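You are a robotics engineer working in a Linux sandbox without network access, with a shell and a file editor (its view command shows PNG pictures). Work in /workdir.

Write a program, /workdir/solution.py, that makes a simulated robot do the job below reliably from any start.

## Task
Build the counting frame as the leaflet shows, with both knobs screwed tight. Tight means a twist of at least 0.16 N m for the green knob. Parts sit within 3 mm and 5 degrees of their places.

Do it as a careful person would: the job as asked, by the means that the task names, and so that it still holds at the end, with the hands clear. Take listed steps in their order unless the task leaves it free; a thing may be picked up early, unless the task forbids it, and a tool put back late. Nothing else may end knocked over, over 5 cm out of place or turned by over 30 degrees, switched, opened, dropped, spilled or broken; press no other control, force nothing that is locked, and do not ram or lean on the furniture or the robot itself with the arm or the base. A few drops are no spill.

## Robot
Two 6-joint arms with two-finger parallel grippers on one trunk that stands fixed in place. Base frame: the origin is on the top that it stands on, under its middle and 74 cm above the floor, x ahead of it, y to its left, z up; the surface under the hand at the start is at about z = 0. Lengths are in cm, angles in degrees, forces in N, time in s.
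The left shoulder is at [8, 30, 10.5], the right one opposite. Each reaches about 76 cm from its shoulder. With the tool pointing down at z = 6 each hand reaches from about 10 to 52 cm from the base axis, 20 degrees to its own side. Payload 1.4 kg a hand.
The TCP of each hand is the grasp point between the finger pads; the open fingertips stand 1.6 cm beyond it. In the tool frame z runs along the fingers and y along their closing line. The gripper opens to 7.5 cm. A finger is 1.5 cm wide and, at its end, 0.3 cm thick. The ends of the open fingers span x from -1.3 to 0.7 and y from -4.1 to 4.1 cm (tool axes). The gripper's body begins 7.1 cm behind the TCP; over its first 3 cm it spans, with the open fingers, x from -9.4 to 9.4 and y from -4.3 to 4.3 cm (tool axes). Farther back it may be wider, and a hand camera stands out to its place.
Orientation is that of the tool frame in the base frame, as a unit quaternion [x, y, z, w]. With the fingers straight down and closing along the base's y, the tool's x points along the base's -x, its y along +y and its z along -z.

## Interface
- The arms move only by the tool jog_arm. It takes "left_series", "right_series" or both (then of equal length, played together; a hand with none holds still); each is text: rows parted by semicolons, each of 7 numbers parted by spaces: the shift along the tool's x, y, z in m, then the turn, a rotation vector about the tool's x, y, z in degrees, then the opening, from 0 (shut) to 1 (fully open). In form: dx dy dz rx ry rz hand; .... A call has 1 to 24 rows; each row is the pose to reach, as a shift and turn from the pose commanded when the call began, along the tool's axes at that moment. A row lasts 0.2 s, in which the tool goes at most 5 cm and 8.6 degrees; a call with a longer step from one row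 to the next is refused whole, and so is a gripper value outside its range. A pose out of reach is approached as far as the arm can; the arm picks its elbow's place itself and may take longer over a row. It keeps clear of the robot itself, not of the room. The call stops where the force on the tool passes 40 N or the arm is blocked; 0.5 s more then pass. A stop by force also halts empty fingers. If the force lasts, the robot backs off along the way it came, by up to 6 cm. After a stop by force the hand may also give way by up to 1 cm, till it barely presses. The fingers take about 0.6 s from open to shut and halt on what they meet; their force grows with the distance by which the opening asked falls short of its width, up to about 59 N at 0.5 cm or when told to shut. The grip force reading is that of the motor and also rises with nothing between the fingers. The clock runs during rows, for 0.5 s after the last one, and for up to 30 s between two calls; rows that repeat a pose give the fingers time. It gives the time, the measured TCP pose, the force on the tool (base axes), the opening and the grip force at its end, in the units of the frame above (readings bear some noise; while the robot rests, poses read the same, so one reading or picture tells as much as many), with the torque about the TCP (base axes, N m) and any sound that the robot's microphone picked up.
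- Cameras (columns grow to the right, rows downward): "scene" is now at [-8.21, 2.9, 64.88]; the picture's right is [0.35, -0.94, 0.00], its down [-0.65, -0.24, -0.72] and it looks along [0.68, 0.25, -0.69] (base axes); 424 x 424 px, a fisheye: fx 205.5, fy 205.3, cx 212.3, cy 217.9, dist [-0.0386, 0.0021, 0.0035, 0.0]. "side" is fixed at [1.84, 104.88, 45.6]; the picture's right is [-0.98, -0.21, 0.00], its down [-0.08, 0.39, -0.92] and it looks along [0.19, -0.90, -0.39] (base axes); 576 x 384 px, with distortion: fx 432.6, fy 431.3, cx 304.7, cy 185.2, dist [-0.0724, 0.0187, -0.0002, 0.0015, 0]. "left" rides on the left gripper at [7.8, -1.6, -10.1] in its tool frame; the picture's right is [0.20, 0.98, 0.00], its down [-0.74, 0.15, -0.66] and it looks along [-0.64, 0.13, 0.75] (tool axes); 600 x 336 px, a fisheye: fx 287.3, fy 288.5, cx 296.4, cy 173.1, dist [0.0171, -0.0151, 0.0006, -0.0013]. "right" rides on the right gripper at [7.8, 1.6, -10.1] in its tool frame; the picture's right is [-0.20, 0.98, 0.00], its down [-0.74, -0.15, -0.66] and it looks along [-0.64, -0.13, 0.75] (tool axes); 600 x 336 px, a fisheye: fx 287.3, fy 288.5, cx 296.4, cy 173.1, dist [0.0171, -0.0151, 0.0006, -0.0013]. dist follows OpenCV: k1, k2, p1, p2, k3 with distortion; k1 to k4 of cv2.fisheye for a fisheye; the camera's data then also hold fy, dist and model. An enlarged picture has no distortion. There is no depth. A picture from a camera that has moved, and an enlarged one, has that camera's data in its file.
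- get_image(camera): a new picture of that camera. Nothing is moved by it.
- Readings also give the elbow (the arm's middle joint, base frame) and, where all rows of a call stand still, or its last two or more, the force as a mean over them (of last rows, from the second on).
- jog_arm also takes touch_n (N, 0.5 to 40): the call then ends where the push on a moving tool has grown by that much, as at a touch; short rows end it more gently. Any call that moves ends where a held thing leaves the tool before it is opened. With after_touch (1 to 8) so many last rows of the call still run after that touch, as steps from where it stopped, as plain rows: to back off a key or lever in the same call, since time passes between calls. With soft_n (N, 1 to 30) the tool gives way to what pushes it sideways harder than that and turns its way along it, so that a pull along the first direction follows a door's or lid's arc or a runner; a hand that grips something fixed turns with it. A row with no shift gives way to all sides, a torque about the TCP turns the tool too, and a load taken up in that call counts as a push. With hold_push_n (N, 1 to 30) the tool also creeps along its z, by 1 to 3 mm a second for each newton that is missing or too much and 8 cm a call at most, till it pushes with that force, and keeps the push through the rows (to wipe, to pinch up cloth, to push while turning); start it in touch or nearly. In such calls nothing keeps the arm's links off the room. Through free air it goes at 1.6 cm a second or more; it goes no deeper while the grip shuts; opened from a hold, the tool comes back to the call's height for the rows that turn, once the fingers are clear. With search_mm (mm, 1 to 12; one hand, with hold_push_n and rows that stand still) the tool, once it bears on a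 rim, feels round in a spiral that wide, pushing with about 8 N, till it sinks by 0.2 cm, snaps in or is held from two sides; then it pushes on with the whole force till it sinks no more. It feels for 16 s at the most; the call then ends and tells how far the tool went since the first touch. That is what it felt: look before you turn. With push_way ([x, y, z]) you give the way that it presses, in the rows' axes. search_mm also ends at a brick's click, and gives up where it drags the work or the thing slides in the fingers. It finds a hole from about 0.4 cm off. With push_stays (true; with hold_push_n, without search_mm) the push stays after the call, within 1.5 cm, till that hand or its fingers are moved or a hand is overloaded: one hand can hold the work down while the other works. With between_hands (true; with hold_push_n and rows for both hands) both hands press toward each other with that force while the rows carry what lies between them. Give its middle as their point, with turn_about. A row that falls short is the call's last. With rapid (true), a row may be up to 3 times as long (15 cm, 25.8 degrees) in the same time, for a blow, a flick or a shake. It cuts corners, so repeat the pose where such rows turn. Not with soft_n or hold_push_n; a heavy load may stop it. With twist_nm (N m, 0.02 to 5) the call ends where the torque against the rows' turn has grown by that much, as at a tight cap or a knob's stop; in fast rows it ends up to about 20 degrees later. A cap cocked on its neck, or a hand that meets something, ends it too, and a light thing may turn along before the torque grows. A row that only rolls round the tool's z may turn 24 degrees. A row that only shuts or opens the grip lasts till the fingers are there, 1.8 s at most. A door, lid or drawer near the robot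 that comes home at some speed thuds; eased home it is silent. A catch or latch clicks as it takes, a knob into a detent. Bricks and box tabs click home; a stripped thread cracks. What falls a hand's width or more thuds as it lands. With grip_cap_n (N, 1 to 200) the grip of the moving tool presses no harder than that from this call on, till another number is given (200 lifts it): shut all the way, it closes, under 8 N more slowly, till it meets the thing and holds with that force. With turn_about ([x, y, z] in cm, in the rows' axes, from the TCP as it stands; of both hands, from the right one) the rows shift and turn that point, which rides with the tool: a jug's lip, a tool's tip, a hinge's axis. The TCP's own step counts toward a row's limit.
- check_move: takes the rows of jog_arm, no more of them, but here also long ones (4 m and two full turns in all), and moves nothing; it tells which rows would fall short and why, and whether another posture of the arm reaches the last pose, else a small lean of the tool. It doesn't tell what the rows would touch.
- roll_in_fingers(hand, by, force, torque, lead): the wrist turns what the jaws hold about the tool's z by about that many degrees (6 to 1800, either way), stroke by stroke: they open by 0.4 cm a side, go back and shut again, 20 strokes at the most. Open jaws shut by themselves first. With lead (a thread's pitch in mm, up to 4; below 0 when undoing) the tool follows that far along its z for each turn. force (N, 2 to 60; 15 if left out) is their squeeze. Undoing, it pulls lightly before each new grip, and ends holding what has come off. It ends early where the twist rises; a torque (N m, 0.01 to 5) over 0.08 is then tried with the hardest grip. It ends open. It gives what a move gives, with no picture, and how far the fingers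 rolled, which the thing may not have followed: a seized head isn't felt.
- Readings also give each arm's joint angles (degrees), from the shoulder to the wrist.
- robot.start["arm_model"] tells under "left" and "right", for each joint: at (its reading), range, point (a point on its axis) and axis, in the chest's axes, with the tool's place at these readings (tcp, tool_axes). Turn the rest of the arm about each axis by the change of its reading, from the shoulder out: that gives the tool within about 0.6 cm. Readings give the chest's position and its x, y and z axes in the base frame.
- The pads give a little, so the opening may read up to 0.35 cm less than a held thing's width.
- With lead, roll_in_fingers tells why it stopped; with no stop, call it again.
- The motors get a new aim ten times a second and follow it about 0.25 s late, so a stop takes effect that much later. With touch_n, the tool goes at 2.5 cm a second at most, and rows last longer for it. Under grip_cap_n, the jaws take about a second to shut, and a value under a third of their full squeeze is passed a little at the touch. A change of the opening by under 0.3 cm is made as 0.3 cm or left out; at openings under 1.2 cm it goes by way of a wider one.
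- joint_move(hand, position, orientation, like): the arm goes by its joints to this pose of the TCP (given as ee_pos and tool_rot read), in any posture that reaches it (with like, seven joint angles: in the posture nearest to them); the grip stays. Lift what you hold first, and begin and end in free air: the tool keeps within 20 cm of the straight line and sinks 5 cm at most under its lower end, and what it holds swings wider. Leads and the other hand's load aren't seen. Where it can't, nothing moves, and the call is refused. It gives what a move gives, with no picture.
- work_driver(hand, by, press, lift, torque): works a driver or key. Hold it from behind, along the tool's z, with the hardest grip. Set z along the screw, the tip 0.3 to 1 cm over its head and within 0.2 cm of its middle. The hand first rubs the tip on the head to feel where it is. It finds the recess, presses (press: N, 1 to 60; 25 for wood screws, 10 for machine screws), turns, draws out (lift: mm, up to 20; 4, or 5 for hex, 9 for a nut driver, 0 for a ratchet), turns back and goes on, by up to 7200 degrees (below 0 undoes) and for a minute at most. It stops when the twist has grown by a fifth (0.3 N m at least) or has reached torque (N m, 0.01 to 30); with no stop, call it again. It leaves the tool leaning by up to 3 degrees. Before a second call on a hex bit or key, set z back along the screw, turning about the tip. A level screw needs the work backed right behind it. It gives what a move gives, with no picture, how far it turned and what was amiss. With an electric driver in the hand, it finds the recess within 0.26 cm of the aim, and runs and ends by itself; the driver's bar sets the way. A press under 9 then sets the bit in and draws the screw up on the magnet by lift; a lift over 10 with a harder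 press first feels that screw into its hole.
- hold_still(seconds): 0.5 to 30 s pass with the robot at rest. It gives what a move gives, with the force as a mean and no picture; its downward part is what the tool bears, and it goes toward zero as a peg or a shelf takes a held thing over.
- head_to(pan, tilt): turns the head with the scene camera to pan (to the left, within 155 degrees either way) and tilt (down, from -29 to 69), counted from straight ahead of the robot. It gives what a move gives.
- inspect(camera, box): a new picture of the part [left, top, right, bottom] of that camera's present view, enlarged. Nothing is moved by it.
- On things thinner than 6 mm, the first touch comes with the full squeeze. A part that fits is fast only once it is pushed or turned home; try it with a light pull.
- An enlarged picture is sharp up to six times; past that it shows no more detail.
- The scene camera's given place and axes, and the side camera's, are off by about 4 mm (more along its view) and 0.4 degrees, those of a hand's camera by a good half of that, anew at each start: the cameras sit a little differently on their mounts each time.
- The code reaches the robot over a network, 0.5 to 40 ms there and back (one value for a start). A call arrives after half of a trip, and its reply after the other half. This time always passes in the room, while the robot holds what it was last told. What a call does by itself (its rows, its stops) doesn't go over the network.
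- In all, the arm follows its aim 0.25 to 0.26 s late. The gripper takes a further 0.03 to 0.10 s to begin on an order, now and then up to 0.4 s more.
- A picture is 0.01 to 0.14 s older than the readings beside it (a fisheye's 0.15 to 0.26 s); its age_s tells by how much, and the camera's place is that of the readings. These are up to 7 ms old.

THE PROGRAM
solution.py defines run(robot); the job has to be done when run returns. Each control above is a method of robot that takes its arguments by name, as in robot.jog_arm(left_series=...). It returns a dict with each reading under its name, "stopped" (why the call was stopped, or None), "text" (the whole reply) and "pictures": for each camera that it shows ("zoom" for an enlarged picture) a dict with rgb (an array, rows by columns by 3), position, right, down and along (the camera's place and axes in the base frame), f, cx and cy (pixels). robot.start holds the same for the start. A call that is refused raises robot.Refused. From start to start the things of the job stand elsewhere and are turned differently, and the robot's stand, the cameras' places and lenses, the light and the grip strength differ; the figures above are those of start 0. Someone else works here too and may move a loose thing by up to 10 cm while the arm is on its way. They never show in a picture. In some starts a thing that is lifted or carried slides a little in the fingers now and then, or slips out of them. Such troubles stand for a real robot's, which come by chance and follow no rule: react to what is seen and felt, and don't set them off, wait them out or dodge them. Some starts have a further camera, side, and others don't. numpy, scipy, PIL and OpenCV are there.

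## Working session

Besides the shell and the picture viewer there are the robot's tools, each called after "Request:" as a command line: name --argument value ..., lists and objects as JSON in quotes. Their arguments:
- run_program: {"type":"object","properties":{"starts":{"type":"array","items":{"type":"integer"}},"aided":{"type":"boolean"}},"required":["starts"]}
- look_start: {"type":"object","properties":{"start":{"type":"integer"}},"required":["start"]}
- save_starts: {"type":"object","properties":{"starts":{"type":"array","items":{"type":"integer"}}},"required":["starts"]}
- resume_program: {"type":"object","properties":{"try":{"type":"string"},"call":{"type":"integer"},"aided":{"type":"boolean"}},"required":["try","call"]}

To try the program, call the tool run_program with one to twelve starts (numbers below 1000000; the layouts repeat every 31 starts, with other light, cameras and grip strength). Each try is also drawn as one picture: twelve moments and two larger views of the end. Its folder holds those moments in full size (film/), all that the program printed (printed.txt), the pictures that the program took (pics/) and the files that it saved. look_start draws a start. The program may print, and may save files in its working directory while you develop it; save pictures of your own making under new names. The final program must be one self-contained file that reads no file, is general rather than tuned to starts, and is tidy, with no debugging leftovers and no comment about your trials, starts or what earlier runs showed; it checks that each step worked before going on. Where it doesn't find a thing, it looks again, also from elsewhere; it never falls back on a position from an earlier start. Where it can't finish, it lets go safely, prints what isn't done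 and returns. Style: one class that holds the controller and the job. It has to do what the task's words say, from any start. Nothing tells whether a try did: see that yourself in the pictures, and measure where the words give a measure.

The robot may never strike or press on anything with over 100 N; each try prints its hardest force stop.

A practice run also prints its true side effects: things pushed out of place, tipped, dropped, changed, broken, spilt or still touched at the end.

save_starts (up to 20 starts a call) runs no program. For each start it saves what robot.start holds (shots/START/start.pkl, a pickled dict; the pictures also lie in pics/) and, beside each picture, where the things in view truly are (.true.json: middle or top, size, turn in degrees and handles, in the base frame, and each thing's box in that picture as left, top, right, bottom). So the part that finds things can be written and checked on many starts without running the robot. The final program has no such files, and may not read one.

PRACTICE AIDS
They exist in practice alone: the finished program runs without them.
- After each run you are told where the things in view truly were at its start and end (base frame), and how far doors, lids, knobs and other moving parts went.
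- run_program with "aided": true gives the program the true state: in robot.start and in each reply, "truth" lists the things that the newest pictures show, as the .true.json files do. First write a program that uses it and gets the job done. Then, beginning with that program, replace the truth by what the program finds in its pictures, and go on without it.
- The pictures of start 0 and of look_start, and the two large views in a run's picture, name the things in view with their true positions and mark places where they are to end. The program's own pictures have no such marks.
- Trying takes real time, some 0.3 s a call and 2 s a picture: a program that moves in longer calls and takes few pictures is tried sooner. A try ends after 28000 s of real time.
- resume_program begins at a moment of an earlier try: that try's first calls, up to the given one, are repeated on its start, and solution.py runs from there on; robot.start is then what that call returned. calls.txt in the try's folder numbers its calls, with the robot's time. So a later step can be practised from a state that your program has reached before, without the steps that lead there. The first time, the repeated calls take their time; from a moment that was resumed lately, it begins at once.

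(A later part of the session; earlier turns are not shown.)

```bash
cd /workdir && cat src/c_motion.py src/e_plan.py
```

```text
    # ---- Motion --------------------------------------------------------------------------

    def read_pose(self, hand):
        return pose(self.reading[hand + '_ee_pos'], Rotation.from_quat(self.reading[hand + '_tool_rot']).as_matrix())

    def width(self, hand):
        return self.reading[hand + '_gripper_width']

    def take_reading(self, reply, moved=None):
        self.reading = reply
        for hand, arm in self.arms.items():
            # The TCP is read more finely than the joints, so it sets their last digit.
            coarse = np.array(reply[hand + '_joint angles'])[JOINTS]
            position = reply[hand + '_ee_pos']
            angles = self.motor_angles(hand, pose(position, self.motor_pose(hand, coarse)[:3, :3]), coarse)
            if hand == moved:
                # A joint that has moved has taken up its play anew.
                kept = 0.94 * np.exp(-np.abs(angles - arm['angles']) / 8)
                slot = self.slots[hand, 'play']
                self.cov[slot, :] *= kept[:, None]
                self.cov[:, slot] *= kept
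                self.cov[slot, slot] += PLAY ** 2 * (1 - kept ** 2)
                arm['play'] = arm['play'] * kept
            arm['angles'] = angles
            for kind, side in (('finger+', 0.5), ('finger-', -0.5)):
                self.things[f'{hand} {kind}']['pose'] = pose([0, side * self.width(hand), 0])

    def send(self, hand, commands, rest=1, **options):
        """Plays commanded tool poses as rows. Tells whether the robot's own body has left room for them."""
        arm, poses = self.arms[hand], []
        for goal in commands:
            last = poses[-1] if poses else arm['command']
            step = inverse(last) @ goal
            shift, vector = step[:3, 3], turn_vector(step[:3, :3])
            count = int(max(np.linalg.norm(shift) / 4.8, np.linalg.norm(vector) / 8.3)) + 1
            poses += [last @ pose(shift * i / count, turn(vector * i / count)) for i in range(1, count + 1)]
        poses += [poses[-1]] * rest
        while poses:
            steps = inverse(arm['command']) @ np.array(poses[:24])
            vectors = turn_vector(steps[:, :3, :3])
            count = int(np.argmax(np.append(np.linalg.norm(vectors, axis=1) > 150, True)))
            rows = np.column_stack([steps[:, :3, 3] / 100, vectors, np.full(len(steps), arm['opening'] / FULL_OPENING)])
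            text = '; '.join(' '.join(f'{value:.6f}' for value in row) for row in rows[:count])
            reply = self.robot.jog_arm(**{hand + '_series': text}, **options)
            self.take_reading(reply, hand)
            arm['command'], poses = poses[count - 1], poses[count:]
            cut_short = reply['stopped'] or 'out of reach' in reply['text']
            if cut_short:
                self.halt(hand)
            self.check_load(hand)
            if cut_short and "robot's body" in reply['text']:
                return False
            if reply['stopped'] or cut_short and poses:
                raise RuntimeError(f'the {hand} hand was stopped')
        return True

    def halt(self, hand):
        """Commands the pose that the hand has. Rows count from the commanded pose, and a stop leaves that in doubt."""
        self.arms[hand].update(command=self.read_pose(hand), way=np.zeros(6))
        position, orientation, angles = (self.reading[f'{hand}_{key}'] for key in ('ee_pos', 'tool_rot', 'joint angles'))
        self.take_reading(self.robot.joint_move(hand=hand, position=position, orientation=orientation, like=angles), hand)

    def check_load(self, hand):
        name = self.arms[hand]['held']
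        if name and self.width(hand) < 0.6 * HANDLING[self.things[name]['kind']]['width']:
            self.release(hand)
            raise RuntimeError(f'the {name} has slipped out of the {hand} hand')

    def friction(self, hand, angles, push=0):
        """By how much each joint trails its command, and how far it gives under the arm's weight and a downward push."""
        links = self.chain(hand, angles)
        axes, points = self.joint_axes(hand, links)
        reach = ((points[2] + points[3]) / 2 - points[1]) @ np.cross(axes[1], UP)
        torques = -push * np.cross(axes, carry(links[5] @ self.arms[hand]['tool'], SEAT) - points)[:, 2] / 100
        return (np.array([0.41, 0.43 + 0.042 * abs(reach), 0.94, 0.93, 0.82, 0.76]),
                np.array([0, -0.01 * reach, -0.2, 0, -0.05, 0]) + self.arms[hand]['trim'] + np.degrees(torques / STIFFNESS))

    def follow(self, hand, path, ease=False, push=0, **options):
        """Moves through true joint angles, pushing down with a force; each command leads its joint by its lag."""
        arm = self.arms[hand]
        path = np.vstack([arm['angles'], np.reshape(path, (-1, 6)) - arm['bias'] - arm['play']])
        if ease:
            path = np.vstack([path[:-1], path[-2] + np.outer([0.5, 0.8, 0.95, 1], path[-1] - path[-2])])
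        mark, commands = arm['angles'].copy(), []
        for angles in path[1:]:
            moved = np.abs(angles - mark) > 0.15
            arm['way'], mark = np.where(moved, np.sign(angles - mark), arm['way']), np.where(moved, angles, mark)
            lag, sag = self.friction(hand, angles, push)
            commands.append(angles + sag + arm['way'] * lag)
        steps = np.diff(np.vstack([path, path[-1]]), axis=0)
        commands = np.vstack([commands + DELAY * (steps[:-1] + steps[1:]) / 2, commands[-1]])
        commands = np.clip(commands, arm['low'] - JOINT_MARGIN + 0.5, arm['high'] + JOINT_MARGIN - 0.5)
        if not self.send(hand, self.motor_pose(hand, commands), 0, **options):
            arm['snags'].append(self.motor_pose(hand, path[-1]))
            raise RuntimeError(f"the {hand} hand has come too near the robot's body")

    def levers(self, hand, point):
        """How far a point that the hand carries goes for a degree of each joint."""
        axes, points = self.joint_axes(hand, self.chain(hand, self.true_angles(hand)))
        return np.radians(np.cross(axes, point - points))

    def astray(self, hand, posture, points):
        """How far carried points are off the arc on which the shoulder takes them to a posture."""
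        error = (posture - self.true_angles(hand)) * (1 - SHOULDER)
        return max(np.linalg.norm(np.cross(error @ levers, unit(levers[1])))
                   for levers in (self.levers(hand, point) for point in points))

    def settle(self, hand, posture, points, within):
        """Rocks all joints but the shoulder into a posture with a dying swing, which friction cannot hold up."""
        arm = self.arms[hand]
        levers = self.levers(hand, np.mean(points, axis=0))
        signs = np.array([1, 0, 1, -1, -np.sign(levers[0] @ levers[4]), 1])
        swing = np.append(np.linspace(3.2, 0.9, 12) * (-1.0) ** np.arange(12), 0)
        start = arm['angles']
        for _ in range(4):
            if self.astray(hand, posture, points) < within and not arm['way'].any():
                break
            wanted = np.where(SHOULDER, start, posture - arm['bias'] - arm['play'])
            lag, sag = self.friction(hand, wanted)
            arm['way'] = np.zeros(6)
            if not self.send(hand, self.motor_pose(hand, wanted + sag + np.outer(swing, signs * lag)), 0):
                self.follow(hand, wanted + arm['bias'] + arm['play'], ease=True)       # there is no room to swing
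                break
            arm['trim'] = np.clip(arm['trim'] + 0.6 * (wanted - arm['angles']) * (1 - SHOULDER), -0.5, 0.5)

    def nod(self, hand, angle):
        """Turns the shoulder alone to a true angle. Returns how far short of it the TCP has stopped, downward."""
        arm = self.arms[hand]
        command = self.motor_angles(hand, arm['command'], arm['angles'])
        change = angle - self.true_angles(hand)[1]
        lag, sag = self.friction(hand, arm['angles'])
        lever = np.linalg.norm(self.levers(hand, self.where(hand)[:3, 3])[1])
        commands = np.tile(command, (int(abs(change) * lever / 0.4) + 1, 1))
        commands[:, 1] = arm['angles'][1] + sag[1] + np.sign(change) * lag[1] + np.linspace(0, change, len(commands) + 1)[1:]
        self.send(hand, self.motor_pose(hand, commands))
        return (angle - self.true_angles(hand)[1]) * lever

    def line(self, hand, goal, step):
        """True joint angles along the straight way from here to a tool pose."""
        start = self.where(hand)
        shift, vector = goal[:3, 3] - start[:3, 3], turn_vector(goal[:3, :3] @ start[:3, :3].T)
        count = int(max(np.linalg.norm(shift) / step, np.linalg.norm(vector) / (3 * step))) + 1
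        part = np.arange(1, count + 1)[:, None] / count
        poses = pose(start[:3, 3] + part * shift, turn(part * vector) @ start[:3, :3])
        path, margins = self.solve(hand, poses, self.true_angles(hand))
        if margins.min() < -2.5:
            raise RuntimeError(f'the {hand} hand cannot reach {goal[:3, 3].round(1)}')
        return path

    def glide(self, hand, goal, step=0.8):
        self.follow(hand, self.line(hand, goal, step))

    def set_opening(self, hand, opening):
        self.arms[hand]['opening'] = opening
        self.send(hand, [self.arms[hand]['command']], 0)

    # ---- Planning ------------------------------------------------------------------------

    def arm_balls(self, hand, angles, opening=None, load=None):
        """Balls (x, y, z, radius) that cover the arm and the hand, the latter with its load (kind, pose in hand)."""
        arm = self.arms[hand]
        links = self.chain(hand, np.reshape(angles, (-1, 6)))
        joints = self.joint_axes(hand, links)[1]
        limbs = []
        for first, second, count, radius in ((0, 0, 1, 3.5), (1, 1, 1, 5.8), (1, 2, 8, 3.8), (2, 3, 8, 3.6), (3, 4, 3, 3.8)):
            part = np.linspace(0, 1, count)[:, None]
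            centres = joints[:, first, None] * (1 - part) + joints[:, second, None] * part
            limbs.append(np.dstack([centres, np.full(centres.shape[:2], radius)]))
        half = (self.width(hand) if opening is None else opening) / 2
        lens = self.things[hand + ' eye']['pose']
        camera = carry(lens, [0, 0, -1.1])
        balls = [(*camera, 1.9)] + [(-4.4, 0, z, 3.3) for z in (-12, -15, -18)]
        balls += [(*(camera + part * ([-2, 0, -15] - camera)), 1.0) for part in np.linspace(0.2, 0.7, 6)]
        balls += [(x, y, -8.6, 1.6) for x in (-7.8, -4.4, -1.0) for y in (-3.2, 0, 3.2)]
        for side in (-1, 1):
            balls += [(x, side * (half + r), z, r) for x, z, r in (
                (0.25, 1.4, 0.2), (-0.45, 1.4, 0.2), (0.3, 0.4, 0.25), (-1.2, 0.4, 0.25), (0.35, -0.8, 0.35),
                (-0.9, -0.8, 0.35), (-2.1, -0.8, 0.35), (0.2, -2.3, 0.6), (-1.5, -2.3, 0.6), (-3.1, -2.3, 0.6),
                (0, -4.2, 1.0), (-2.1, -4.2, 1.0), (-4.2, -4.2, 1.0), (-0.2, -6.3, 1.3), (-3, -6.3, 1.3),
                (-5.8, -6.3, 1.3), (-8.4, -6.9, 1.2))]
        if load is not None:
            kind, grip = load
            if kind == 'rod':
                balls += [(*carry(grip, [0, 0, z]), 0.5) for z in np.linspace(0.5, ROD_LENGTH - 0.5, 13)]
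            elif kind == 'rail':
                balls += [(*carry(grip, [x, y, 0.85]), 0.9) for x in np.linspace(-11, 11, 15) for y in (-0.8, 0.8)]
            else:
                balls.append((*grip[:3, 3], 1.45))
        balls = np.array(balls)
        centres = carry(links[:, 5] @ arm['tool'], balls[:, :3])
        return np.hstack(limbs), np.dstack([centres, np.broadcast_to(balls[:, 3], centres.shape[:2])])

    def load(self, hand):
        thing = self.things.get(self.arms[hand]['held'])
        return thing and (thing['kind'], thing['pose'])

    @staticmethod
    def distance(frame, part, points):
        """How far points lie outside the box round a solid."""
        beyond = np.abs(carry(inverse(frame), points) - part['middle']) - part['half']
        return np.linalg.norm(np.maximum(beyond, 0), axis=-1) + np.minimum(beyond.max(-1), 0)

    def clearance(self, hand, angles, opening=None, load=None, ignore=(), alone=False):
        """For each posture, the least gap to the table, the things on it and the robot itself."""
        def gap(first, second):
            distance = np.linalg.norm(first[:, :, None, :3] - second[:, None, :, :3], axis=3)
            return (distance - first[:, :, None, 3] - second[:, None, :, 3]).min((1, 2))

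        limbs, tool = self.arm_balls(hand, angles, opening, load)
        balls = np.hstack([limbs[:, 3:], tool])
        bulk = np.hstack([limbs[:, 3:], tool[:, :BODY_BALLS], tool[:, BODY_BALLS::3]])
        gaps = [gap(bulk, MAST[None]) - 1, gap(tool, limbs[:, 1:9]) - 0.4 + 0.2 * min(self.setbacks, 3)]
        if 'table' not in ignore:
            gaps.append((balls[..., 2] - balls[..., 3]).min(1))
        other = HANDS[hand == 'left']
        other_limbs, other_tool = self.arm_balls(other, self.true_angles(other), load=self.load(other))
        gaps.append(gap(bulk, other_limbs[:, :2] if alone else np.hstack([other_limbs, other_tool[:, ::2]])) - 1)
        for name, frame, part in self.placed_solids():
            if name not in ignore and self.things[name]['parent'] not in HANDS:
                gaps.append((self.distance(frame, part, balls[..., :3]) - balls[..., 3]).min(1))
        return np.min(gaps, axis=0)

    def subdivide(self, hand, corners, step):
        """Postures along straight joint moves, so that no part of the hand goes much over a step between two."""
        path = []
        for first, second in zip(corners, corners[1:]):
            ends = self.tool_pose(hand, np.linspace(first, second, 5))
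            shift = np.linalg.norm(np.diff(ends[:, :3, 3], axis=0), axis=1).sum()
            angle = np.linalg.norm(turn_vector(ends[1:, :3, :3] @ ends[:-1, :3, :3].transpose(0, 2, 1)), axis=1).sum()
            count = int(max(shift, angle / 2.2, np.abs(second - first).max() / 3) / step) + 1
            path.append(np.linspace(first, second, count + 1)[1:])
        return np.vstack(path)

    def route(self, hand, goal):
        """Corners of a clear way, in joint space, from here to a posture."""
        arm, load, start = self.arms[hand], self.load(hand), self.true_angles(hand)
        ends = np.array([start, goal])
        needs = np.minimum(self.clearance(hand, ends, load=load) - 0.15, 1.5)
        end_points = self.tool_pose(hand, ends)[:, :3, 3]

        def clear(first, second):
            for step in (5.0, 1.2):
                path = self.subdivide(hand, [first, second], step)
                away = np.linalg.norm(self.tool_pose(hand, path)[:, None, :3, 3] - end_points, axis=2)
                need = np.minimum((needs + 0.15 * np.maximum(away - 1, 0)).min(1), 1.5)
                if np.any(self.clearance(hand, path, load=load) < need):
                    return False
            return True

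        if clear(start, goal):
            return [start, goal]
        # Otherwise the hand rises at both ends, and further corners are drawn at random.
        nodes, lifts = [start, goal], (3, 6, 10, 14, 18)
        for end, frame in zip(ends, self.tool_pose(hand, ends)):
            raised = pose(frame[:3, 3] + np.outer(lifts, UP), frame[:3, :3])
            nodes += list(np.clip(self.solve(hand, raised, end)[0], arm['low'] + arm['bias'], arm['high'] + arm['bias']))
        nodes, known = np.array(nodes), {}
        for attempt in range(8):
            if attempt:
                part = self.random.random((25, 1))
                extra = start + part * (goal - start) + [0, -12, -12, -5, 0, 0]
                extra += self.random.normal(size=(25, 6)) * (8 + 3 * attempt) * [1, 1, 1, 1, 0.5, 0.7]
                nodes = np.vstack([nodes, np.clip(extra, arm['low'] + arm['bias'], arm['high'] + arm['bias'])])
            usable = np.append([True, True], self.clearance(hand, nodes[2:], load=load) > max(needs.min(), 0.3))
            lengths = np.linalg.norm((nodes[:, None] - nodes) * [1, 1, 1, 0.7, 0.5, 0.3], axis=2) + 5
            lengths[~usable] = lengths[:, ~usable] = np.inf
            for _ in range(60):
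                for (first, second), free in known.items():
                    if not free:
                        lengths[first, second] = lengths[second, first] = np.inf
                before = shortest_path(lengths, indices=1, return_predecessors=True)[1]
                if before[0] < 0:
                    break
                order = [0]
                while order[-1] != 1:
                    order.append(before[order[-1]])
                for leg in zip(order, order[1:]):
                    if leg not in known:
                        known[leg] = clear(*nodes[list(leg)])
                    if not known[leg]:
                        break
                else:
                    return list(nodes[order])
        raise RuntimeError(f'no clear way for the {hand} hand')

    def travel(self, hand, goal):
        """Takes the hand, clear of everything, to a tool pose or a posture."""
        arm = self.arms[hand]
        if np.ndim(goal) == 2:
            angles, margins = self.solve(hand, goal)
            if margins[0] < -2.5:
                raise RuntimeError(f'the {hand} hand cannot reach {goal[:3, 3].round(1)}')
            goal = angles[0]
        else:
            goal = np.clip(goal, arm['low'] + arm['bias'], arm['high'] + arm['bias'])
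        self.follow(hand, self.subdivide(hand, self.route(hand, goal), 2.0 if arm['held'] else 2.8), ease=True)
```

```bash
cd /workdir && cat src/f_handle.py; cat t63.py; cat t64.py; cat t32.py
```

```text
    # ---- Choosing grips ------------------------------------------------------------------

    def rate(self, hand, poses, opening, ignore):
        """The cost of each row of tool poses, by reach, room and ease. Infinite where it cannot be done."""
        shoulder = self.arms[hand]['points'][0]
        offset = poses[:, 0, :3, 3] - shoulder
        roll = (heading(poses[:, 0, :3, 1]) - 90 - heading(offset) + 180) % 360 - 180
        costs = np.where((np.abs(roll) < 125) & (np.linalg.norm(offset, axis=1) < 70), (roll / 70) ** 2, np.inf)
        for snag in self.arms[hand]['snags']:
            costs += 4 * np.exp(-np.sum(((poses[:, 0] - snag) * [4, 4, 4, 0.25]) ** 2, axis=(1, 2)))
        margins, gaps = np.full(len(poses), 99.0), np.full(len(poses), 99.0)
        for column in range(poses.shape[1]):
            open_ = np.flatnonzero(np.isfinite(costs))
            if not len(open_):
                return costs
            angles, margin = self.solve(hand, poses[open_, column])
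            margins[open_] = np.minimum(margins[open_], margin)
            gaps[open_] = np.minimum(gaps[open_], self.clearance(hand, angles, opening, None, ignore, alone=True))
            costs[(margins < 0) | (gaps < 0.1)] = np.inf
        return costs + 2 * np.exp(-np.maximum(margins, 0) / 4) + 4 * np.exp(-np.maximum(gaps, 0) / 0.5)

    def holds(self, hand, kind, frame, grips, name=None):
        """For each grip, the best tool pose that holds a part at a pose and lifts it from there, and its cost."""
        tools = frame @ upright([0, 0, 0], np.array(HANDLING[kind]['spins'], float)) @ grips[:, None]
        rows = np.stack([tools, pose(LIFT * UP) @ tools, tools @ pose([0, 0, -3])], 2)
        costs = self.rate(hand, rows.reshape(-1, 3, 4, 4), HANDLING[kind]['opening'], (name, 'table', 'tray'))
        costs = costs.reshape(tools.shape[:2])
        return tools[np.arange(len(tools)), costs.argmin(1)], costs.min(1)

    def options(self, kind, frame, name=None):
        """The tool poses and the costs of holding a part at a pose, by hand and grip."""
        tools, costs = zip(*(self.holds(hand, kind, frame, HANDLING[kind]['grips'], name) for hand in HANDS))
        return np.array(tools), np.array(costs)

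    @staticmethod
    def cheapest(kind, costs):
        """The hand and the grip that cost least, as an index, and that cost. Upright and central grips are liked."""
        grips = HANDLING[kind]['grips']
        tilts = np.degrees(np.arccos(-grips[:, 2, 2]))
        costs = costs + ((tilts - 14) / (14 if kind == 'rod' else 25)) ** 2 + 0.2 * np.abs(carry(grips, SEAT)[:, 0])
        index = np.unravel_index(costs.argmin(), costs.shape)
        return index, costs[index]

    def arc(self, hand, point, grip, name=None):
        """The longest clockwise run of azimuths through which a hand can turn a knob at a point."""
        azimuths = heading(point - self.arms[hand]['points'][0]) + np.arange(108, -109, -6)
        tools = upright(point, azimuths) @ grip
        rows = np.stack([tools, pose(1.8 * UP) @ tools], 1)
        free = np.flatnonzero(np.isfinite(self.rate(hand, rows, HANDLING['knob']['opening'], (name,))))
        return azimuths[max(np.split(free, np.flatnonzero(np.diff(free) > 1) + 1), key=len)]

    def arc_costs(self, point, name=None):
        """The costs of turning a knob at a point, by hand and grip."""
        sizes = np.array([[len(self.arc(hand, point, grip, name)) if grip[2, 2] > -0.95 and grip[0, 2] > 0 else 0
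                           for grip in HANDLING['knob']['grips']] for hand in HANDS])
        return np.where(sizes > 10, (20 / np.maximum(sizes, 1)) ** 2 - 0.5, np.inf)

    def room(self, name, frames):
        """How far a thing's footprint would be from all else on the table, at each of some poses."""
        part = SHAPES[self.things[name]['kind']][0]
        spans = [np.linspace(-half, half, int(half) + 2) for half in part['half'][:2]]
        points = carry(frames, lattice(*spans, [0])) * [1, 1, 0] + 0.2 * UP
        return np.min([self.distance(frame, solid_, points).min(1) for other, frame, solid_ in self.placed_solids()
                       if other != name and self.things[other]['parent'] is None], axis=0)

    def free_spots(self, name):
        """Poses on the bare table for a part, those handiest for both arms first."""
        kind = self.things[name]['kind']
        places = lattice(np.arange(12, 46, 3), np.arange(-39, 40, 3), [-SHAPES[kind][0]['points'][:, 2].min()])
        yaws = np.arange(0.0, 180, 20) if kind == 'rail' else np.zeros(1)
        spots = upright(np.repeat(places, len(yaws), 0), np.tile(yaws, len(places)))
        radii = np.array([np.linalg.norm(spots[:, :2, 3] - self.arms[hand]['points'][0, :2], axis=1) for hand in HANDS])
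        gaps = self.room(name, spots)
        order = np.argsort(np.hypot(*(radii - 30)) - 2 * np.minimum(gaps, 5) + 4 * self.random.random(len(spots)))
        return spots[order[gaps[order] > 1.5]]

    # ---- Handling ------------------------------------------------------------------------

    def park(self, hand):
        posture = WAITING if self.arms[hand]['held'] else PARKED
        if np.abs(self.true_angles(hand) - posture).max() > 10:
            self.travel(hand, posture)

    def poise(self, hand, aim, height, spots, within):
        """Lines the hand up at a height over a tool pose, so that the shoulder alone will lower it there.

        The pose is asked of aim after each look; spots are the points of the tool's frame that must be in line.
        Returns the shoulder's angle at that pose and the TCP's way for a degree of it.
        """
        for looks in range(5):
            posture = self.line(hand, aim(), 5)[-1]
            points = carry(self.where(hand), spots)
            lever = np.linalg.norm(self.levers(hand, self.where(hand)[:3, 3])[1])
            raised = posture - SHOULDER * height / lever
            if looks == 4 or looks and self.astray(hand, posture, points) < 1.5 * within:
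                return posture[1], lever
            if not looks or np.abs(raised - self.true_angles(hand)).max() > 0.8:
                self.follow(hand, self.subdivide(hand, [self.true_angles(hand), raised], 0.8))
            self.settle(hand, posture, carry(self.where(hand), spots), within)
            self.peer(hand, carry(aim(), spots))

    def true_up(self, hand, goal, within):
        """Brings the fingers, which have come close to a tool pose, to within some distance of it."""
        posture, seat = self.line(hand, goal, 5)[-1], [carry(goal, SEAT)]
        for _ in range(3):
            if self.astray(hand, posture, seat) > within:
                self.settle(hand, posture, seat, 0.7 * within)
            if abs(posture[1] - self.true_angles(hand)[1]) * np.linalg.norm(self.levers(hand, seat[0])[1]) > within:
                self.nod(hand, posture[1])
            miss = np.linalg.norm(carry(self.where(hand), SEAT) - seat[0])
            if miss < 0.45:
                break
        if miss > 0.75:
            raise RuntimeError(f'the {hand} hand does not get to {seat[0].round(1)}')

    def approach(self, hand, name, tool):
        """Sets the open fingers round a thing, with the tool at a pose that follows the thing's estimate."""
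        kind = self.things[name]['kind']
        self.park(HANDS[hand == 'left'])
        self.arms[hand]['opening'] = HANDLING[kind]['opening']
        grip = inverse(self.where(name)) @ tool
        mark = 'base' if self.things[name]['parent'] == 'base' else name

        def aim(back):
            return self.where(name) @ grip @ pose(-back * UP)

        self.travel(hand, aim(4.5))
        self.watch(hand, mark)
        self.glide(hand, aim(2))
        self.watch(hand, mark)
        self.glide(hand, aim(0), 0.6)
        self.true_up(hand, aim(0), 0.18)

    def shut(self, hand, name):
        width = HANDLING[self.things[name]['kind']]['width']
        self.set_opening(hand, 0)
        if abs(self.width(hand) - width) > 0.15 + 0.1 * width:
            raise RuntimeError(f'the {hand} hand has not got hold of the {name}')

    def take(self, hand, name, tool):
        """Grips a part with the tool at a pose, and lifts it."""
        kind = self.things[name]['kind']
        if kind == 'rod':
            self.loosen(name, [0.2, 0.2, 0, 1.5, 1.5, 0], self.where(name) @ pose(ROD_LENGTH / 2 * UP))
        self.approach(hand, name, tool)
        self.look(hand)
        self.shut(hand, name)
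        self.arms[hand].update(held=name, origin=self.where(name))
        self.attach(name, hand)
        # The fingers centre what they shut on.
        seat = self.where(hand) @ pose(SEAT)
        spot = carry(inverse(self.where(name)), seat[:3, 3]) * UP
        self.loosen(name, [0.05, 0.5, 0.1, 2, 1, 2], seat)
        offsets = {'rod': ([0, 0, 0], [0, 0, -10]), 'rail': ([-10, 0, 0], [10, 0, 0], [0, 0, -5])}
        for offset in offsets.get(kind, ([0, 0, 0],)):
            self.pin(name, spot + offset, hand, [0, 0, 0], [FREE, 0.05 + 0.01 * np.linalg.norm(offset), FREE])
        if kind == 'rod':
            self.draw_out(hand, name)
        else:
            self.glide(hand, pose(LIFT * UP) @ self.where(hand), 0.6)
        self.watch(hand, name)

    def draw_out(self, hand, name):
        """Lifts a gripped rod out of the holder. It is stood more upright first, since a leaning rod jams."""
        foot = self.arms[hand]['origin'][:3, 3]
        frame = self.where(name)
        tool = pose(foot, turn(0.7 * np.degrees(np.cross(frame[:3, 2], UP))) @ frame[:3, :3]) @ inverse(self.things[name]['pose'])
        self.glide(hand, tool, 0.2)
        self.glide(hand, pose(LIFT * UP) @ tool, 0.4)
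        if self.rods_risen(self.picture(hand)):
            self.glide(hand, tool, 0.4)
            self.release(hand)
            raise RuntimeError(f'the {name} sticks in the holder')

    def rods_risen(self, view):
        """Tells whether the rods that should stand in the holder reach higher than they did."""
        camera, fits = self.where(view['eye'] + ' eye'), []
        for rod in self.loose('rod'):
            if self.things[rod]['parent'] is None:
                axis = carry(self.where(rod), np.outer(ROD_LENGTH + np.linspace(0.8, 1.8, 6), UP))
                across = unit(np.cross(axis[0] - camera[:3, 3], UP))
                pixels = self.project(view, camera, axis + np.linspace(-1.5, 1.5, 11)[:, None, None] * across)
                wood = self.sample(self.paint_map(view, 'wood'), pixels).mean(1)
                fits.append(wood[3:-3].max() - wood[[0, -1]].max())
        return len(fits) > 0 and np.mean(fits) > 0.65

    def tool_for(self, hand, goal, plan):
        """The tool pose that gives the held part a pose; the part may turn about its z to suit the planned tool pose."""
        kind, local = self.load(hand)
        spin = heading(plan[:3, 1]) - heading((goal @ inverse(local))[:3, 1])
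        return goal @ upright([0, 0, 0], 180 * round(spin / 180) if kind == 'rail' else spin) @ inverse(local)

    def best_put(self, hand, goal):
        """The best tool pose for giving the held part a pose, or None."""
        kind, local = self.load(hand)
        tools, costs = self.holds(hand, kind, goal, inverse(local)[None])
        return tools[0] if np.isfinite(costs[0]) else None

    def release(self, hand):
        name = self.arms[hand]['held']
        self.attach(name, None)
        self.arms[hand].update(held=None, engaged=False)
        self.set_opening(hand, HANDLING[self.things[name]['kind']]['opening'])

    def back_off(self, hand):
        self.glide(hand, self.where(hand) @ pose([0, 0, -3]))

    def set_down(self, hand, spots):
        """Stands the held part on the first of some spots that the hand can reach."""
        name = self.arms[hand]['held']
        for spot in spots[:60]:
            plan = self.best_put(hand, spot)
            if plan is not None:
                break
        else:
            raise RuntimeError(f'there is no place to set the {name} down')
        self.travel(hand, pose(LIFT * UP) @ plan)
        self.watch(hand, name)
        self.glide(hand, self.tool_for(hand, pose(-0.1 * UP) @ spot, plan), 0.4)
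        self.release(hand)
        frame = self.where(name)
        self.put(name, self.things[name]['kind'], upright([*frame[:2, 3], spot[2, 3]], heading(frame[:3, 0])),
                 [0.3, 0.3, 0.03, 0, 0, 1])
        self.back_off(hand)
        self.look(hand)

    def put_back(self, hand):
        """Stands the held part where it was taken from, or else on the bare table."""
        self.set_down(hand, [self.arms[hand]['origin'], *self.free_spots(self.arms[hand]['held'])])

    def fetch(self, names, put_costs):
        """Gets one of some like parts into a hand with a grip that suits its place. Returns that hand.

        The costs at the place are given by hand and grip. If no hand can do it all, the part goes by way of the table.
        """
        if not names:
            raise RuntimeError('a part is missing')
        for hand, arm in self.arms.items():
            if arm['held'] in names:
                return hand
        kind = self.things[names[0]]['kind']
        put_costs = put_costs + self.setbacks * self.random.random(put_costs.shape)     # to try other grips
        takes = [self.options(kind, self.where(name), name) for name in names]
        choices = [self.cheapest(kind, costs + put_costs) for _, costs in takes]
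        i = np.argmin([cost for _, cost in choices])
        index, cost = choices[i]
        if np.isfinite(cost):
            self.take(HANDS[index[0]], names[i], takes[i][0][index])
            return HANDS[index[0]]
        i = np.argmin([costs.min() for _, costs in takes])
        if kind != 'rod' and np.isfinite(put_costs.min() + takes[i][1].min()):
            for spot in self.free_spots(names[i])[:60]:
                between = self.options(kind, spot, names[i])[1]
                index, cost = self.cheapest(kind, takes[i][1] + between)
                if np.isfinite(cost) and self.cheapest(kind, between + put_costs)[1] < put_costs.min() + 3:
                    self.take(HANDS[index[0]], names[i], takes[i][0][index])
                    self.set_down(HANDS[index[0]], [spot])
                    return self.fetch([names[i]], put_costs)
        raise RuntimeError(f'no hand can bring the {names[i]} to its place')

    def enter(self, hand, goal, plan, spots, press):
        """Sets the held part onto or into its mate, which it first touches at the pose that goal gives.

        From there press takes over, with what poise has returned, and tells whether the part has gone in.
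        """
        name = self.arms[hand]['held']
        if plan is None:
            raise RuntimeError(f'the {hand} hand cannot bring the {name} to its place')
        offset = np.zeros(3)

        def aim():
            return pose(offset) @ self.tool_for(hand, goal(), plan)

        self.park(HANDS[hand == 'left'])
        self.travel(hand, pose(1.8 * UP) @ aim())
        self.watch(hand, name, 'base')
        # The hand's camera judges distance least well, so further tries lie nearer to it and farther from it.
        ahead = unit((self.where(hand + ' eye') - self.where(hand))[:3, 3] * [1, 1, 0])
        aside = np.cross(UP, ahead)
        for offset in (0 * ahead, 0 * ahead, 0.22 * ahead, -0.22 * ahead, 0.22 * aside, -0.22 * aside):
            lowering = self.poise(hand, aim, 0.9, carry(self.things[name]['pose'], spots), 0.06)
            self.arms[hand]['engaged'] = self.load(hand)[0] in ('rail', 'knob')       # these may hold on to the base
            if press(*lowering):
                return
            self.glide(hand, pose((aim()[2, 3] + 1.2 - self.where(hand)[2, 3]) * UP) @ self.where(hand), 0.4)
            self.arms[hand]['engaged'] = False
            self.watch(hand, name, 'base')
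        raise RuntimeError(f'the {name} does not go in')

    def slide_in(self, hand, goal, depth, spots):
        """Enters the held part at the pose that goal gives, and lowers it from there by a depth."""
        name, plan = self.arms[hand]['held'], self.best_put(hand, pose(-depth * UP) @ goal())

        def press(angle, lever):
            if self.nod(hand, angle + 1.0 / lever) > 0.6:
                return False
            self.glide(hand, self.tool_for(hand, pose(-(depth + 0.2) * UP) @ goal(), plan), 0.3)
            self.peer(hand, carry(self.where(name), spots))
            return self.where(name)[2, 3] < goal()[2, 3] - depth + 0.45

        self.enter(hand, goal, plan, spots, press)

from t32 import *
from mont import mont
ims=[]
for run in sorted(glob.glob('runs/040_*')):
    L=open(run+'/log.txt').read()
    import re
    m=re.search(r'APPROACH (\w+) (rod \d).*?\[(\d+)\] at rod',L,re.S); h=m[1]; n=int(m[3])+1
    out=run[5:]+' '+h
    for k in (1 if h=='left' else 4,n):
        b,v=load(f'{run}/tr_{k:04d}.pkl'); names=[h+' finger+',h+' finger-']
        if k==n:
            im=b.overlay(v,names+[m[2]]); ims.append(im[60:260,200:400])
        e0=b.where(h+' eye'); s=b.slots[h+' eye']; sd=np.sqrt(b.cov[s,s])
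        p0=b.project(v,e0,carry(b.where(h),SEAT)[None])[0]
        sup=b.track(v,names); p1=b.project(v,b.where(h+' eye'),carry(b.where(h),SEAT)[None])[0]
        out+=f' | {k} shift px {p1-p0} sup '+' '.join(f'{x[0]:.2f}/{x[1]}' for x in sup.values())
    print(out)
mont(ims,4,400)
from t32 import *
from mont import mont
ims=[]
for run,k,h in (('040_start18',1,'left'),('040_start30',4,'right')):
    b,v=load(f'runs/{run}/tr_{k:04d}.pkl'); names=[h+' finger+',h+' finger-']
    ims.append(b.overlay(v,names)[80:280,130:470]); b.track(v,names); ims.append(b.overlay(v,names)[80:280,130:470])
    ims.append(np.dstack([(255*b.paint_map(v,'dark')).astype(np.uint8)]*3)[80:280,130:470])
mont(ims,3,640)
from harness import *
import glob
def load(f):
    d=pickle.load(open(f,'rb')); b=Dev.__new__(Dev); b.__dict__.update(d); b.shots=False; b.dump=False
    v=d['_view']; pic=dict(rgb=v['rgb'],right=v['given'][:3,0],down=v['given'][:3,1],along=v['given'][:3,2],position=v['given'][:3,3],f=v['focal'][0],fy=v['focal'][1],cx=v['centre'][0],cy=v['centre'][1])
    if v['fisheye'] is not None: pic.update(model='fisheye',dist=v['fisheye'])
    return b,b.make_view(v['eye'],pic)
if __name__=='__main__':
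  for n in (94,131,161,197,226,259,290,325,355,386,420,458,492,531,763):
    b,v=load(f'runs/022_start0/tr_{n:04d}.pkl')
    new=b.fitted()[-1]; ck=pickle.load(open(f'runs/022_start0/ck_{max(c for c in (57,94,131,161,197,226,259,290,325,355,386,420,458,492,725) if c<n)}.pkl','rb'))
    new=[k for k in b.fitted() if ck['things'][k]['parent']!='base'][0]
    s=b.snapshot(); sup=b.track(v); out=f'{n} {new} {np.round(sup.get(new,(0,0)),2)}'
    k=b.things[new]['kind']
    if k in COLOURS:
        b.restore(s); b.put('ph',k,pose([0,0,2.6])@b.things[new]['pose'],[.1,.1,.05,0,0,0],'base'); out+=f' phantom {np.round(b.track(v).get("ph",(0,0)),2)}'
    print(out)
```

```bash
cd /workdir && cat harness.py; cat final.sh build.sh stub_dev.py; cat solution.py; nproc; ls runs | tail -30
```

```text
"""development aids: logging, truth, overlays"""
import sys, time, pickle, json, os
sys.path.insert(0,'/workdir')
from core import *
import core
np.set_printoptions(precision=2,suppress=True,linewidth=170)
class Link:
    def __init__(s,robot):
        s._r=robot; s.start=robot.start; s.Refused=robot.Refused; s.n=0; s.log=[]; s.truth=robot.start.get('truth'); s.t=0
    def __getattr__(s,name):
        def call(**k):
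            t0=time.time(); r=getattr(s._r,name)(**k); s.n+=1; r['real']=time.time()-t0; r['wall']=time.time()
            if r.get('truth'): s.truth=r['truth']
            s.t=r.get('t',s.t)
            s.log.append((s.n,name,k,{a:b for a,b in r.items() if a not in('pictures',)}))
            if name in('jog_arm','joint_move','roll_in_fingers'):
                extra=[l for l in r['text'].split('\n') if not l.startswith(('left_','right_','chest','head','t:','truth')) and 'allow a turn' not in l and 'stops so far' not in l and 'mean' not in l]
                if extra or r['stopped']: print(f'  [{s.n}] !!',r['stopped'],extra)
            return r
        return call
class Dev(FrameBuilder):
    shots=True
    def __init__(s,robot,resume=None):
        link=robot if isinstance(robot,Link) else Link(robot)
        if resume:
            d=pickle.load(open(resume,'rb')); link.n=d.pop('_n'); s.__dict__.update(d); s.robot=link; s.turned={-9.8:0,9.8:0}|s.turned; s.__dict__.setdefault('setbacks',0); [(a.setdefault('engaged',False),a.setdefault('snags',[])) for a in s.arms.values()]
        else: super().__init__(link)
    def checkpoint(s,tag):
        d={k:v for k,v in s.__dict__.items() if k!='robot'}; d['_n']=s.robot.n
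        pickle.dump(d,open(f'ck_{s.robot.n}.pkl','wb')); print(f'== {tag}: call {s.robot.n} t={s.robot.t}')
    def save(s): pickle.dump(s.robot.log,open('log.pkl','wb'))
    def overlay(s,view,names=None):
        im=np.clip(view['rgb'][:,:,::-1],0,255).astype(np.uint8).copy()
        e=s.outline(view,names or [n for n in s.things if n in s.slots])
        for u in s.project(view,s.where(view['eye']+' eye'),e['points']): cv2.circle(im,tuple(int(x) for x in np.round(u*8)),6,(255,0,255),-1,cv2.LINE_AA,3)
        return im
    def track(s,view,names=None,**k):
        if getattr(s,'dump',False):
            pickle.dump({k:v for k,v in s.__dict__.items() if k!='robot'}|{'_n':s.robot.n,'_names':names,'_view':{k:(v.astype(np.uint8) if k=='rgb' else v) for k,v in view.items() if k in('rgb','eye','given','focal','centre','fisheye')}},open(f'tr_{s.robot.n:04d}.pkl','wb'))
        r=super().track(view,names,**k)
        if s.shots: cv2.imwrite(f'ov_{s.robot.n:04d}_{view["eye"]}.jpg',s.overlay(view,names),[1,88])
        return r
    def from_truth(s,tr,noise=0):
        cnt={}; rods=[]; beads=[]
        for t in tr:
            n=t['name']; c=np.array(t['centre'],float); y=t['yaw']
            if 'base' in n: s.put('base','base',upright([c[0],c[1],0],y),[.1,.1,0,0,0,.5])
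            elif 'rail' in n: s.put('rail','rail',upright([c[0],c[1],0],y),[.1,.1,0,0,0,.5])
            elif 'tray' in n: pass
            elif 'rod' in n: rods.append((c,y))
            else:
                k='knob' if 'knob' in n else n.split()[0]; cnt[k]=cnt.get(k,0)+1
                s.put(f'{k} {cnt[k]}',k,upright(c),[.1,.1,0,0,0,0])
                if k!='knob': beads.append((c,y))
        if beads: m=np.mean([c for c,y in beads],0); s.put('tray','tray',upright([m[0],m[1],0],beads[0][1]),[0]*6)
        m=np.mean([c for c,y in rods],0); s.put('holder','holder',upright([m[0],m[1],0],heading(rods[-1][0]-rods[0][0])),[0]*6)
        for i,(c,y) in enumerate(rods): s.put(f'rod {i+1}','rod',upright([c[0],c[1],.5]),[.3,.3,0,2,2,0])
    def true_of(s,name):
        w=s.where(name); kind=s.things[name]['kind']; key={'base':'base','rail':'rail','rod':'rod','knob':'knob'}.get(kind,kind)
        c=carry(w,{'base':[0,0,9.3],'rail':[0,0,.85],'rod':[0,0,8]}.get(kind,[0,0,0]))
        ts=[t for t in s.robot.truth or [] if key in t['name']]
        if not ts: return None
        t=min(ts,key=lambda t:np.linalg.norm(c-t['centre']))
        return f"{name}: true {t['centre']} yaw {t['yaw']} tilt {t['tilt']} | est-true {c-t['centre']} lean {lean(w):.1f}"

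class T(Dev):
    """prints what happens"""
    focus='base'; t0=time.time(); allswings=False; skip=()
    def steps_left(s): return [x for x in super().steps_left() if not any(k in x[0] for k in s.skip)]
    def say(s,*a): print(f'  [{s.robot.n}]',*a,flush=True)
    def truth_of(s,name):
        if name not in s.things: return ''
        r=s.true_of(name); return r or ''
    def track(s,view,names=None):
        a={n:s.where(n)[:3,3] for n in(s.focus,'base') if n in s.things}
        sup=super().track(view,names)
        s.say('see',view['eye'],f'f{view["focal"][0]:.0f}',' '.join(f'{k}:{v[0]:.2f}/{v[1]}'+(f' {s.where(k)[:3,3]-a[k]}' if k in a else '') for k,v in sorted(sup.items()) if k in a or v[0]<.25 and v[1]>10))
        return sup
    def explain(s,views,names,scales):
        log=[]; a={n:s.where(n)[:3,3] for n in names}; dv=views[0]
        def tr(view,_=None):
            r=FrameBuilder.track(s,view); log.append(' '.join(f'{r.get(n,(0,0))[0]:.2f}/{r.get(n,(0,0))[1]}' for n in names)); return r
        s.pre_dump(views[0],names); s.track=tr; r=None
        try: r=super().explain(views,names,scales); return r
        finally:
            del s.track; view=views[0]; k=len(views)
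            for i,v in enumerate(views): cv2.imwrite(f'ov_{s.robot.n:04d}_{v["eye"]}{i or ""}.jpg',s.overlay(v),[1,88])
            s.say('confirm',view['eye'],names,' | '.join(' + '.join(log[i:i+k]) for i in range(0,len(log),k)),*[s.where(n)[:3,3]-a[n] for n in names],'MOVED '+r[0] if r and r[0] else '')
    def pre_dump(s,view,doubts):
        if getattr(s,'dump',False): pickle.dump({k:v for k,v in s.__dict__.items() if k!='robot'}|{'_n':s.robot.n,'_doubts':doubts,'_view':{k:(v.astype(np.uint8) if k=='rgb' else v) for k,v in view.items() if k in('rgb','eye','given','focal','centre','fisheye')}},open(f'tr_{s.robot.n:04d}.pkl','wb'))
    def shows(s,view,name):
        r=s.track(view).get(name,(0,0)); s.say('shows',view['eye'],name,np.round(r,2)); return r[1]>=6 and r[0]>.3
    def err(s,hand,goal):
        w=s.where(hand); return f'{w[:3,3]-goal[:3,3]} rot {turn_vector(w[:3,:3]@goal[:3,:3].T).round(1)}'
    def settle(s,hand,posture,points,within):
        n=s.robot.n; e=s.astray(hand,posture,points); super().settle(hand,posture,points,within); s.say(f'settle x{s.robot.n-n} {e:.2f} -> {s.astray(hand,posture,points):.2f}')
    def nod(s,hand,angle):
        r=super().nod(hand,angle); s.say(f'nod short {r:.2f} F',s.reading[hand+'_wrist_force'],s.truth_of(s.focus)); return r
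    def glide(s,hand,goal,*a,**k):
        r=super().glide(hand,goal,*a,**k); s.say('glide',s.err(hand,goal),'F',s.reading[hand+'_wrist_force']); return r
    def travel(s,hand,goal):
        t=time.time(); super().travel(hand,goal); s.say('travel',hand,s.err(hand,goal) if np.ndim(goal)==2 else '',s.arms[hand]['angles'].round(),round(time.time()-t,1))
    def approach(s,hand,name,tool):
        s.focus=name; print('APPROACH',hand,name,tool[:3,3],'tilt',round(180-lean(tool))); super().approach(hand,name,tool); s.say('at',s.truth_of(name))
    def take(s,hand,name,tool):
        super().take(hand,name,tool); s.say('taken: width',s.width(hand),'grip',s.things[name]['pose'][:3,3],s.truth_of(name))
    def poise(s,hand,*a):
        r=super().poise(hand,*a); s.say('poised',s.truth_of(s.focus),'| base',s.truth_of('base').split('|')[-1]); return r
    def swing(s,hand,point,grip,az,**k):
        r=super().swing(hand,point,grip,az,**k)
        if 'push' in k or s.allswings: s.say('swing',k.get('push'),round(s.turned.get(s.things[s.focus]['pose'][0,3],0)),r,np.round([az[0],az[-1]]),'M',s.reading[hand+'_torque'],'F',s.reading[hand+'_wrist_force'],f'z {s.where(s.focus)[2,3]:.2f}',s.truth_of(s.focus).split(': ')[-1],s.truth_of('base').split(': ')[-1].split('|')[0])
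        return r
    def enter(s,hand,goal,plan,spots,press):
        n=[0]
        def p(*a): n[0]+=1; return press(*a)
        try: super().enter(hand,goal,plan,spots,p)
        finally:
            if n[0]>1: print('NOTE tries',n[0])
    def take_stock(s):
        if not s.__dict__.pop('resumed',False): super().take_stock()
    def survey(s):
        super().survey(); print('SURVEY wanting',s.wanting())
        for n in s.named(*HANDLING): print('    ',s.truth_of(n) or (n,s.where(n)[:3,3]))
    def step(s,f,*a):
        s.checkpoint(f'{f.__name__}{a} real {time.time()-s.t0:.0f}'); f(*a); print('  done',s.truth_of(s.focus))
    def fit_rod(s,*a): s.step(super().fit_rod,*a)
    def thread_bead(s,*a): s.step(super().thread_bead,*a)
    def fit_rail(s,*a): s.step(super().fit_rail,*a)
    def start_knob(s,*a): s.step(super().start_knob,*a)
    def tighten(s,*a): s.step(super().tighten,*a)
    def shift_base(s,*a): s.step(super().shift_base,*a)
class Tee:
    def __init__(s): s.f=open('log.txt','w'); s.o=sys.stdout; s.buf=''; s.last=''
    def write(s,t):
        s.f.write(t); s.buf+=t
        while '\n' in s.buf:
            l,s.buf=s.buf.split('\n',1)
            if l.startswith('=='): s.last=l[3:].split(' real')[0]+' @'+l.split('call ')[-1].split()[0]
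            if l.startswith(('Setback','Not done','The counting','real time','NOTE')) or '!!' in l and 'heard: thud' not in l: s.o.write(f'{l[:170]} [{s.last}]\n')
    def flush(s): s.f.flush()
def go(robot,resume=None,dump=False,skip=(),cls=None):
    sys.stdout=tee=Tee()
    d=(cls or T)(robot,resume=resume); d.dump=dump; d.skip=skip
    try:
        if resume: d.resumed=True; d.work(); d.finish()
        else: d.build()
    finally:
        d.save(); print('real time',round(time.time()-T.t0),'calls',d.robot.n,'t',d.robot.t); tee.flush(); sys.stdout=tee.o

def go_fresh(robot,start,dump=True,cls=None,turned=None):
    """resume an unlogged try: a new controller, from the saved start and the present readings"""
    link=Link(robot); now=robot.start; link.start=pickle.load(open(f'/workdir/shots/{start}/start.pkl','rb'))
    d=(cls or T)(link); d.dump=dump; link.truth=now.get('truth')
    for h in HANDS: d.track(d.make_view(h,link.start['pictures'][h]),[h+' finger+',h+' finger-'])
    d.take_reading(now)
    for h,a in d.arms.items(): a['command']=d.read_pose(h); a['opening']=d.width(h)
    d.picture('scene')
    try:
        for h in HANDS: d.withdraw(h); d.park(h)
        d.turn_head([25,5,0]); d.picture('scene'); t=[t for t in link.truth if 'base' in t['name']][0]
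        d.put('base','base',upright([*t['centre'][:2],0],t['yaw']),[.7,.7,0,0,0,2])
        for kind,x,z in PLACES: d.put_on_base(d.spare_name(kind),kind,x,z)
        d.take_stock(); d.turned.update(turned or {}); d.resumed=True; d.work(); d.finish()
    finally:
        d.save(); print('real time',round(time.time()-T.t0),'calls',d.robot.n,'t',d.robot.t)
#!/bin/sh
cd /workdir; ./build.sh; cp core.py solution.py
printf '\n\ndef run(robot):\n    FrameBuilder(robot).build()\n' >> solution.py
python3 -c "import solution"; wc -l solution.py
#!/bin/bash
cd /workdir; cat src/[a-y]_*.py > core.py; python3 -c "import core"
import sys; sys.path.insert(0,'/workdir')
from harness import *
def run(robot): go(robot,dump=True)
import sys
sys.path.insert(0,'/workdir')
from harness import *
def run(robot): go(robot,dump=True,skip=('bead','rail','knob'))
2
036_start2
036_start5
036_start7
036_start8
037_start8
038_start8
039_start10
039_start13
039_start16
039_start18
039_start19
039_start2
039_start20
039_start21
039_start22
039_start23
039_start25
039_start8
040_start16
040_start18
040_start2
040_start20
040_start21
040_start22
040_start23
040_start25
040_start26
040_start27
040_start29
040_start30
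```

```bash
cd /workdir && grep -h "Setback" runs/03[2-9]*/log.txt runs/040*/log.txt | sed 's/ [0-9]//g' | sort | uniq -c | sort -rn | head -30; echo; grep -l "slipped" runs/*/log.txt runs/*/printed.txt; echo; grep -c "MOVED" runs/03[5-9]*/log.txt | tr '\n' ' '; ls runs/039_start10 | grep -v "^ov_\|^tr_\|^ck_"
```

```text
     17 Setback: the rod is not where it was.
      8 Setback: a part is missing.
      7 Setback: the right hand cannot bring the rod to its place.
      6 Setback: the right hand was stopped.
      4 Setback: the left hand was stopped.
      3 Setback: the rod is not seen in its place.
      3 Setback: the rod does not go in.
      3 Setback: the right hand has not got hold of the knob.
      3 Setback: the blue is not where it was.
      2 Setback: the rod sticks in the holder.
      2 Setback: the left hand has not got hold of the knob.
      1 Setback: there is no place to set the rod down.
      1 Setback: the yellow is not where it was.
      1 Setback: the rod is not seen in the left hand.
      1 Setback: the right hand does not get to [20.57.89.5].
      1 Setback: the right hand does not get to [20.47.89.5].
      1 Setback: the right hand cannot reach [27.3 .46.8].
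      1 Setback: the right hand cannot reach [25.75.66.9].
      1 Setback: the left hand cannot reach [8.4 -10.4 8.5].
      1 Setback: the left hand cannot reach [44.5 -8.96.8].
      1 Setback: no clear way for the left hand.

runs/026_start0/printed.txt

runs/035_start12/log.txt:0 runs/035_start13/log.txt:0 runs/035_start14/log.txt:0 runs/035_start15/log.txt:0 runs/036_start11/log.txt:1 runs/036_start13/log.txt:6 runs/036_start2/log.txt:28 runs/036_start5/log.txt:0 runs/036_start7/log.txt:1 runs/036_start8/log.txt:0 runs/039_start10/log.txt:4 runs/039_start13/log.txt:9 runs/039_start16/log.txt:0 runs/039_start18/log.txt:9 runs/039_start19/log.txt:0 runs/039_start2/log.txt:3 runs/039_start20/log.txt:1 runs/039_start21/log.txt:8 runs/039_start22/log.txt:3 runs/039_start23/log.txt:2 runs/039_start25/log.txt:6 runs/039_start8/log.txt:0 calls.txt
film
film.png
log.pkl
log.txt
pics
printed.txt
solution.py
```

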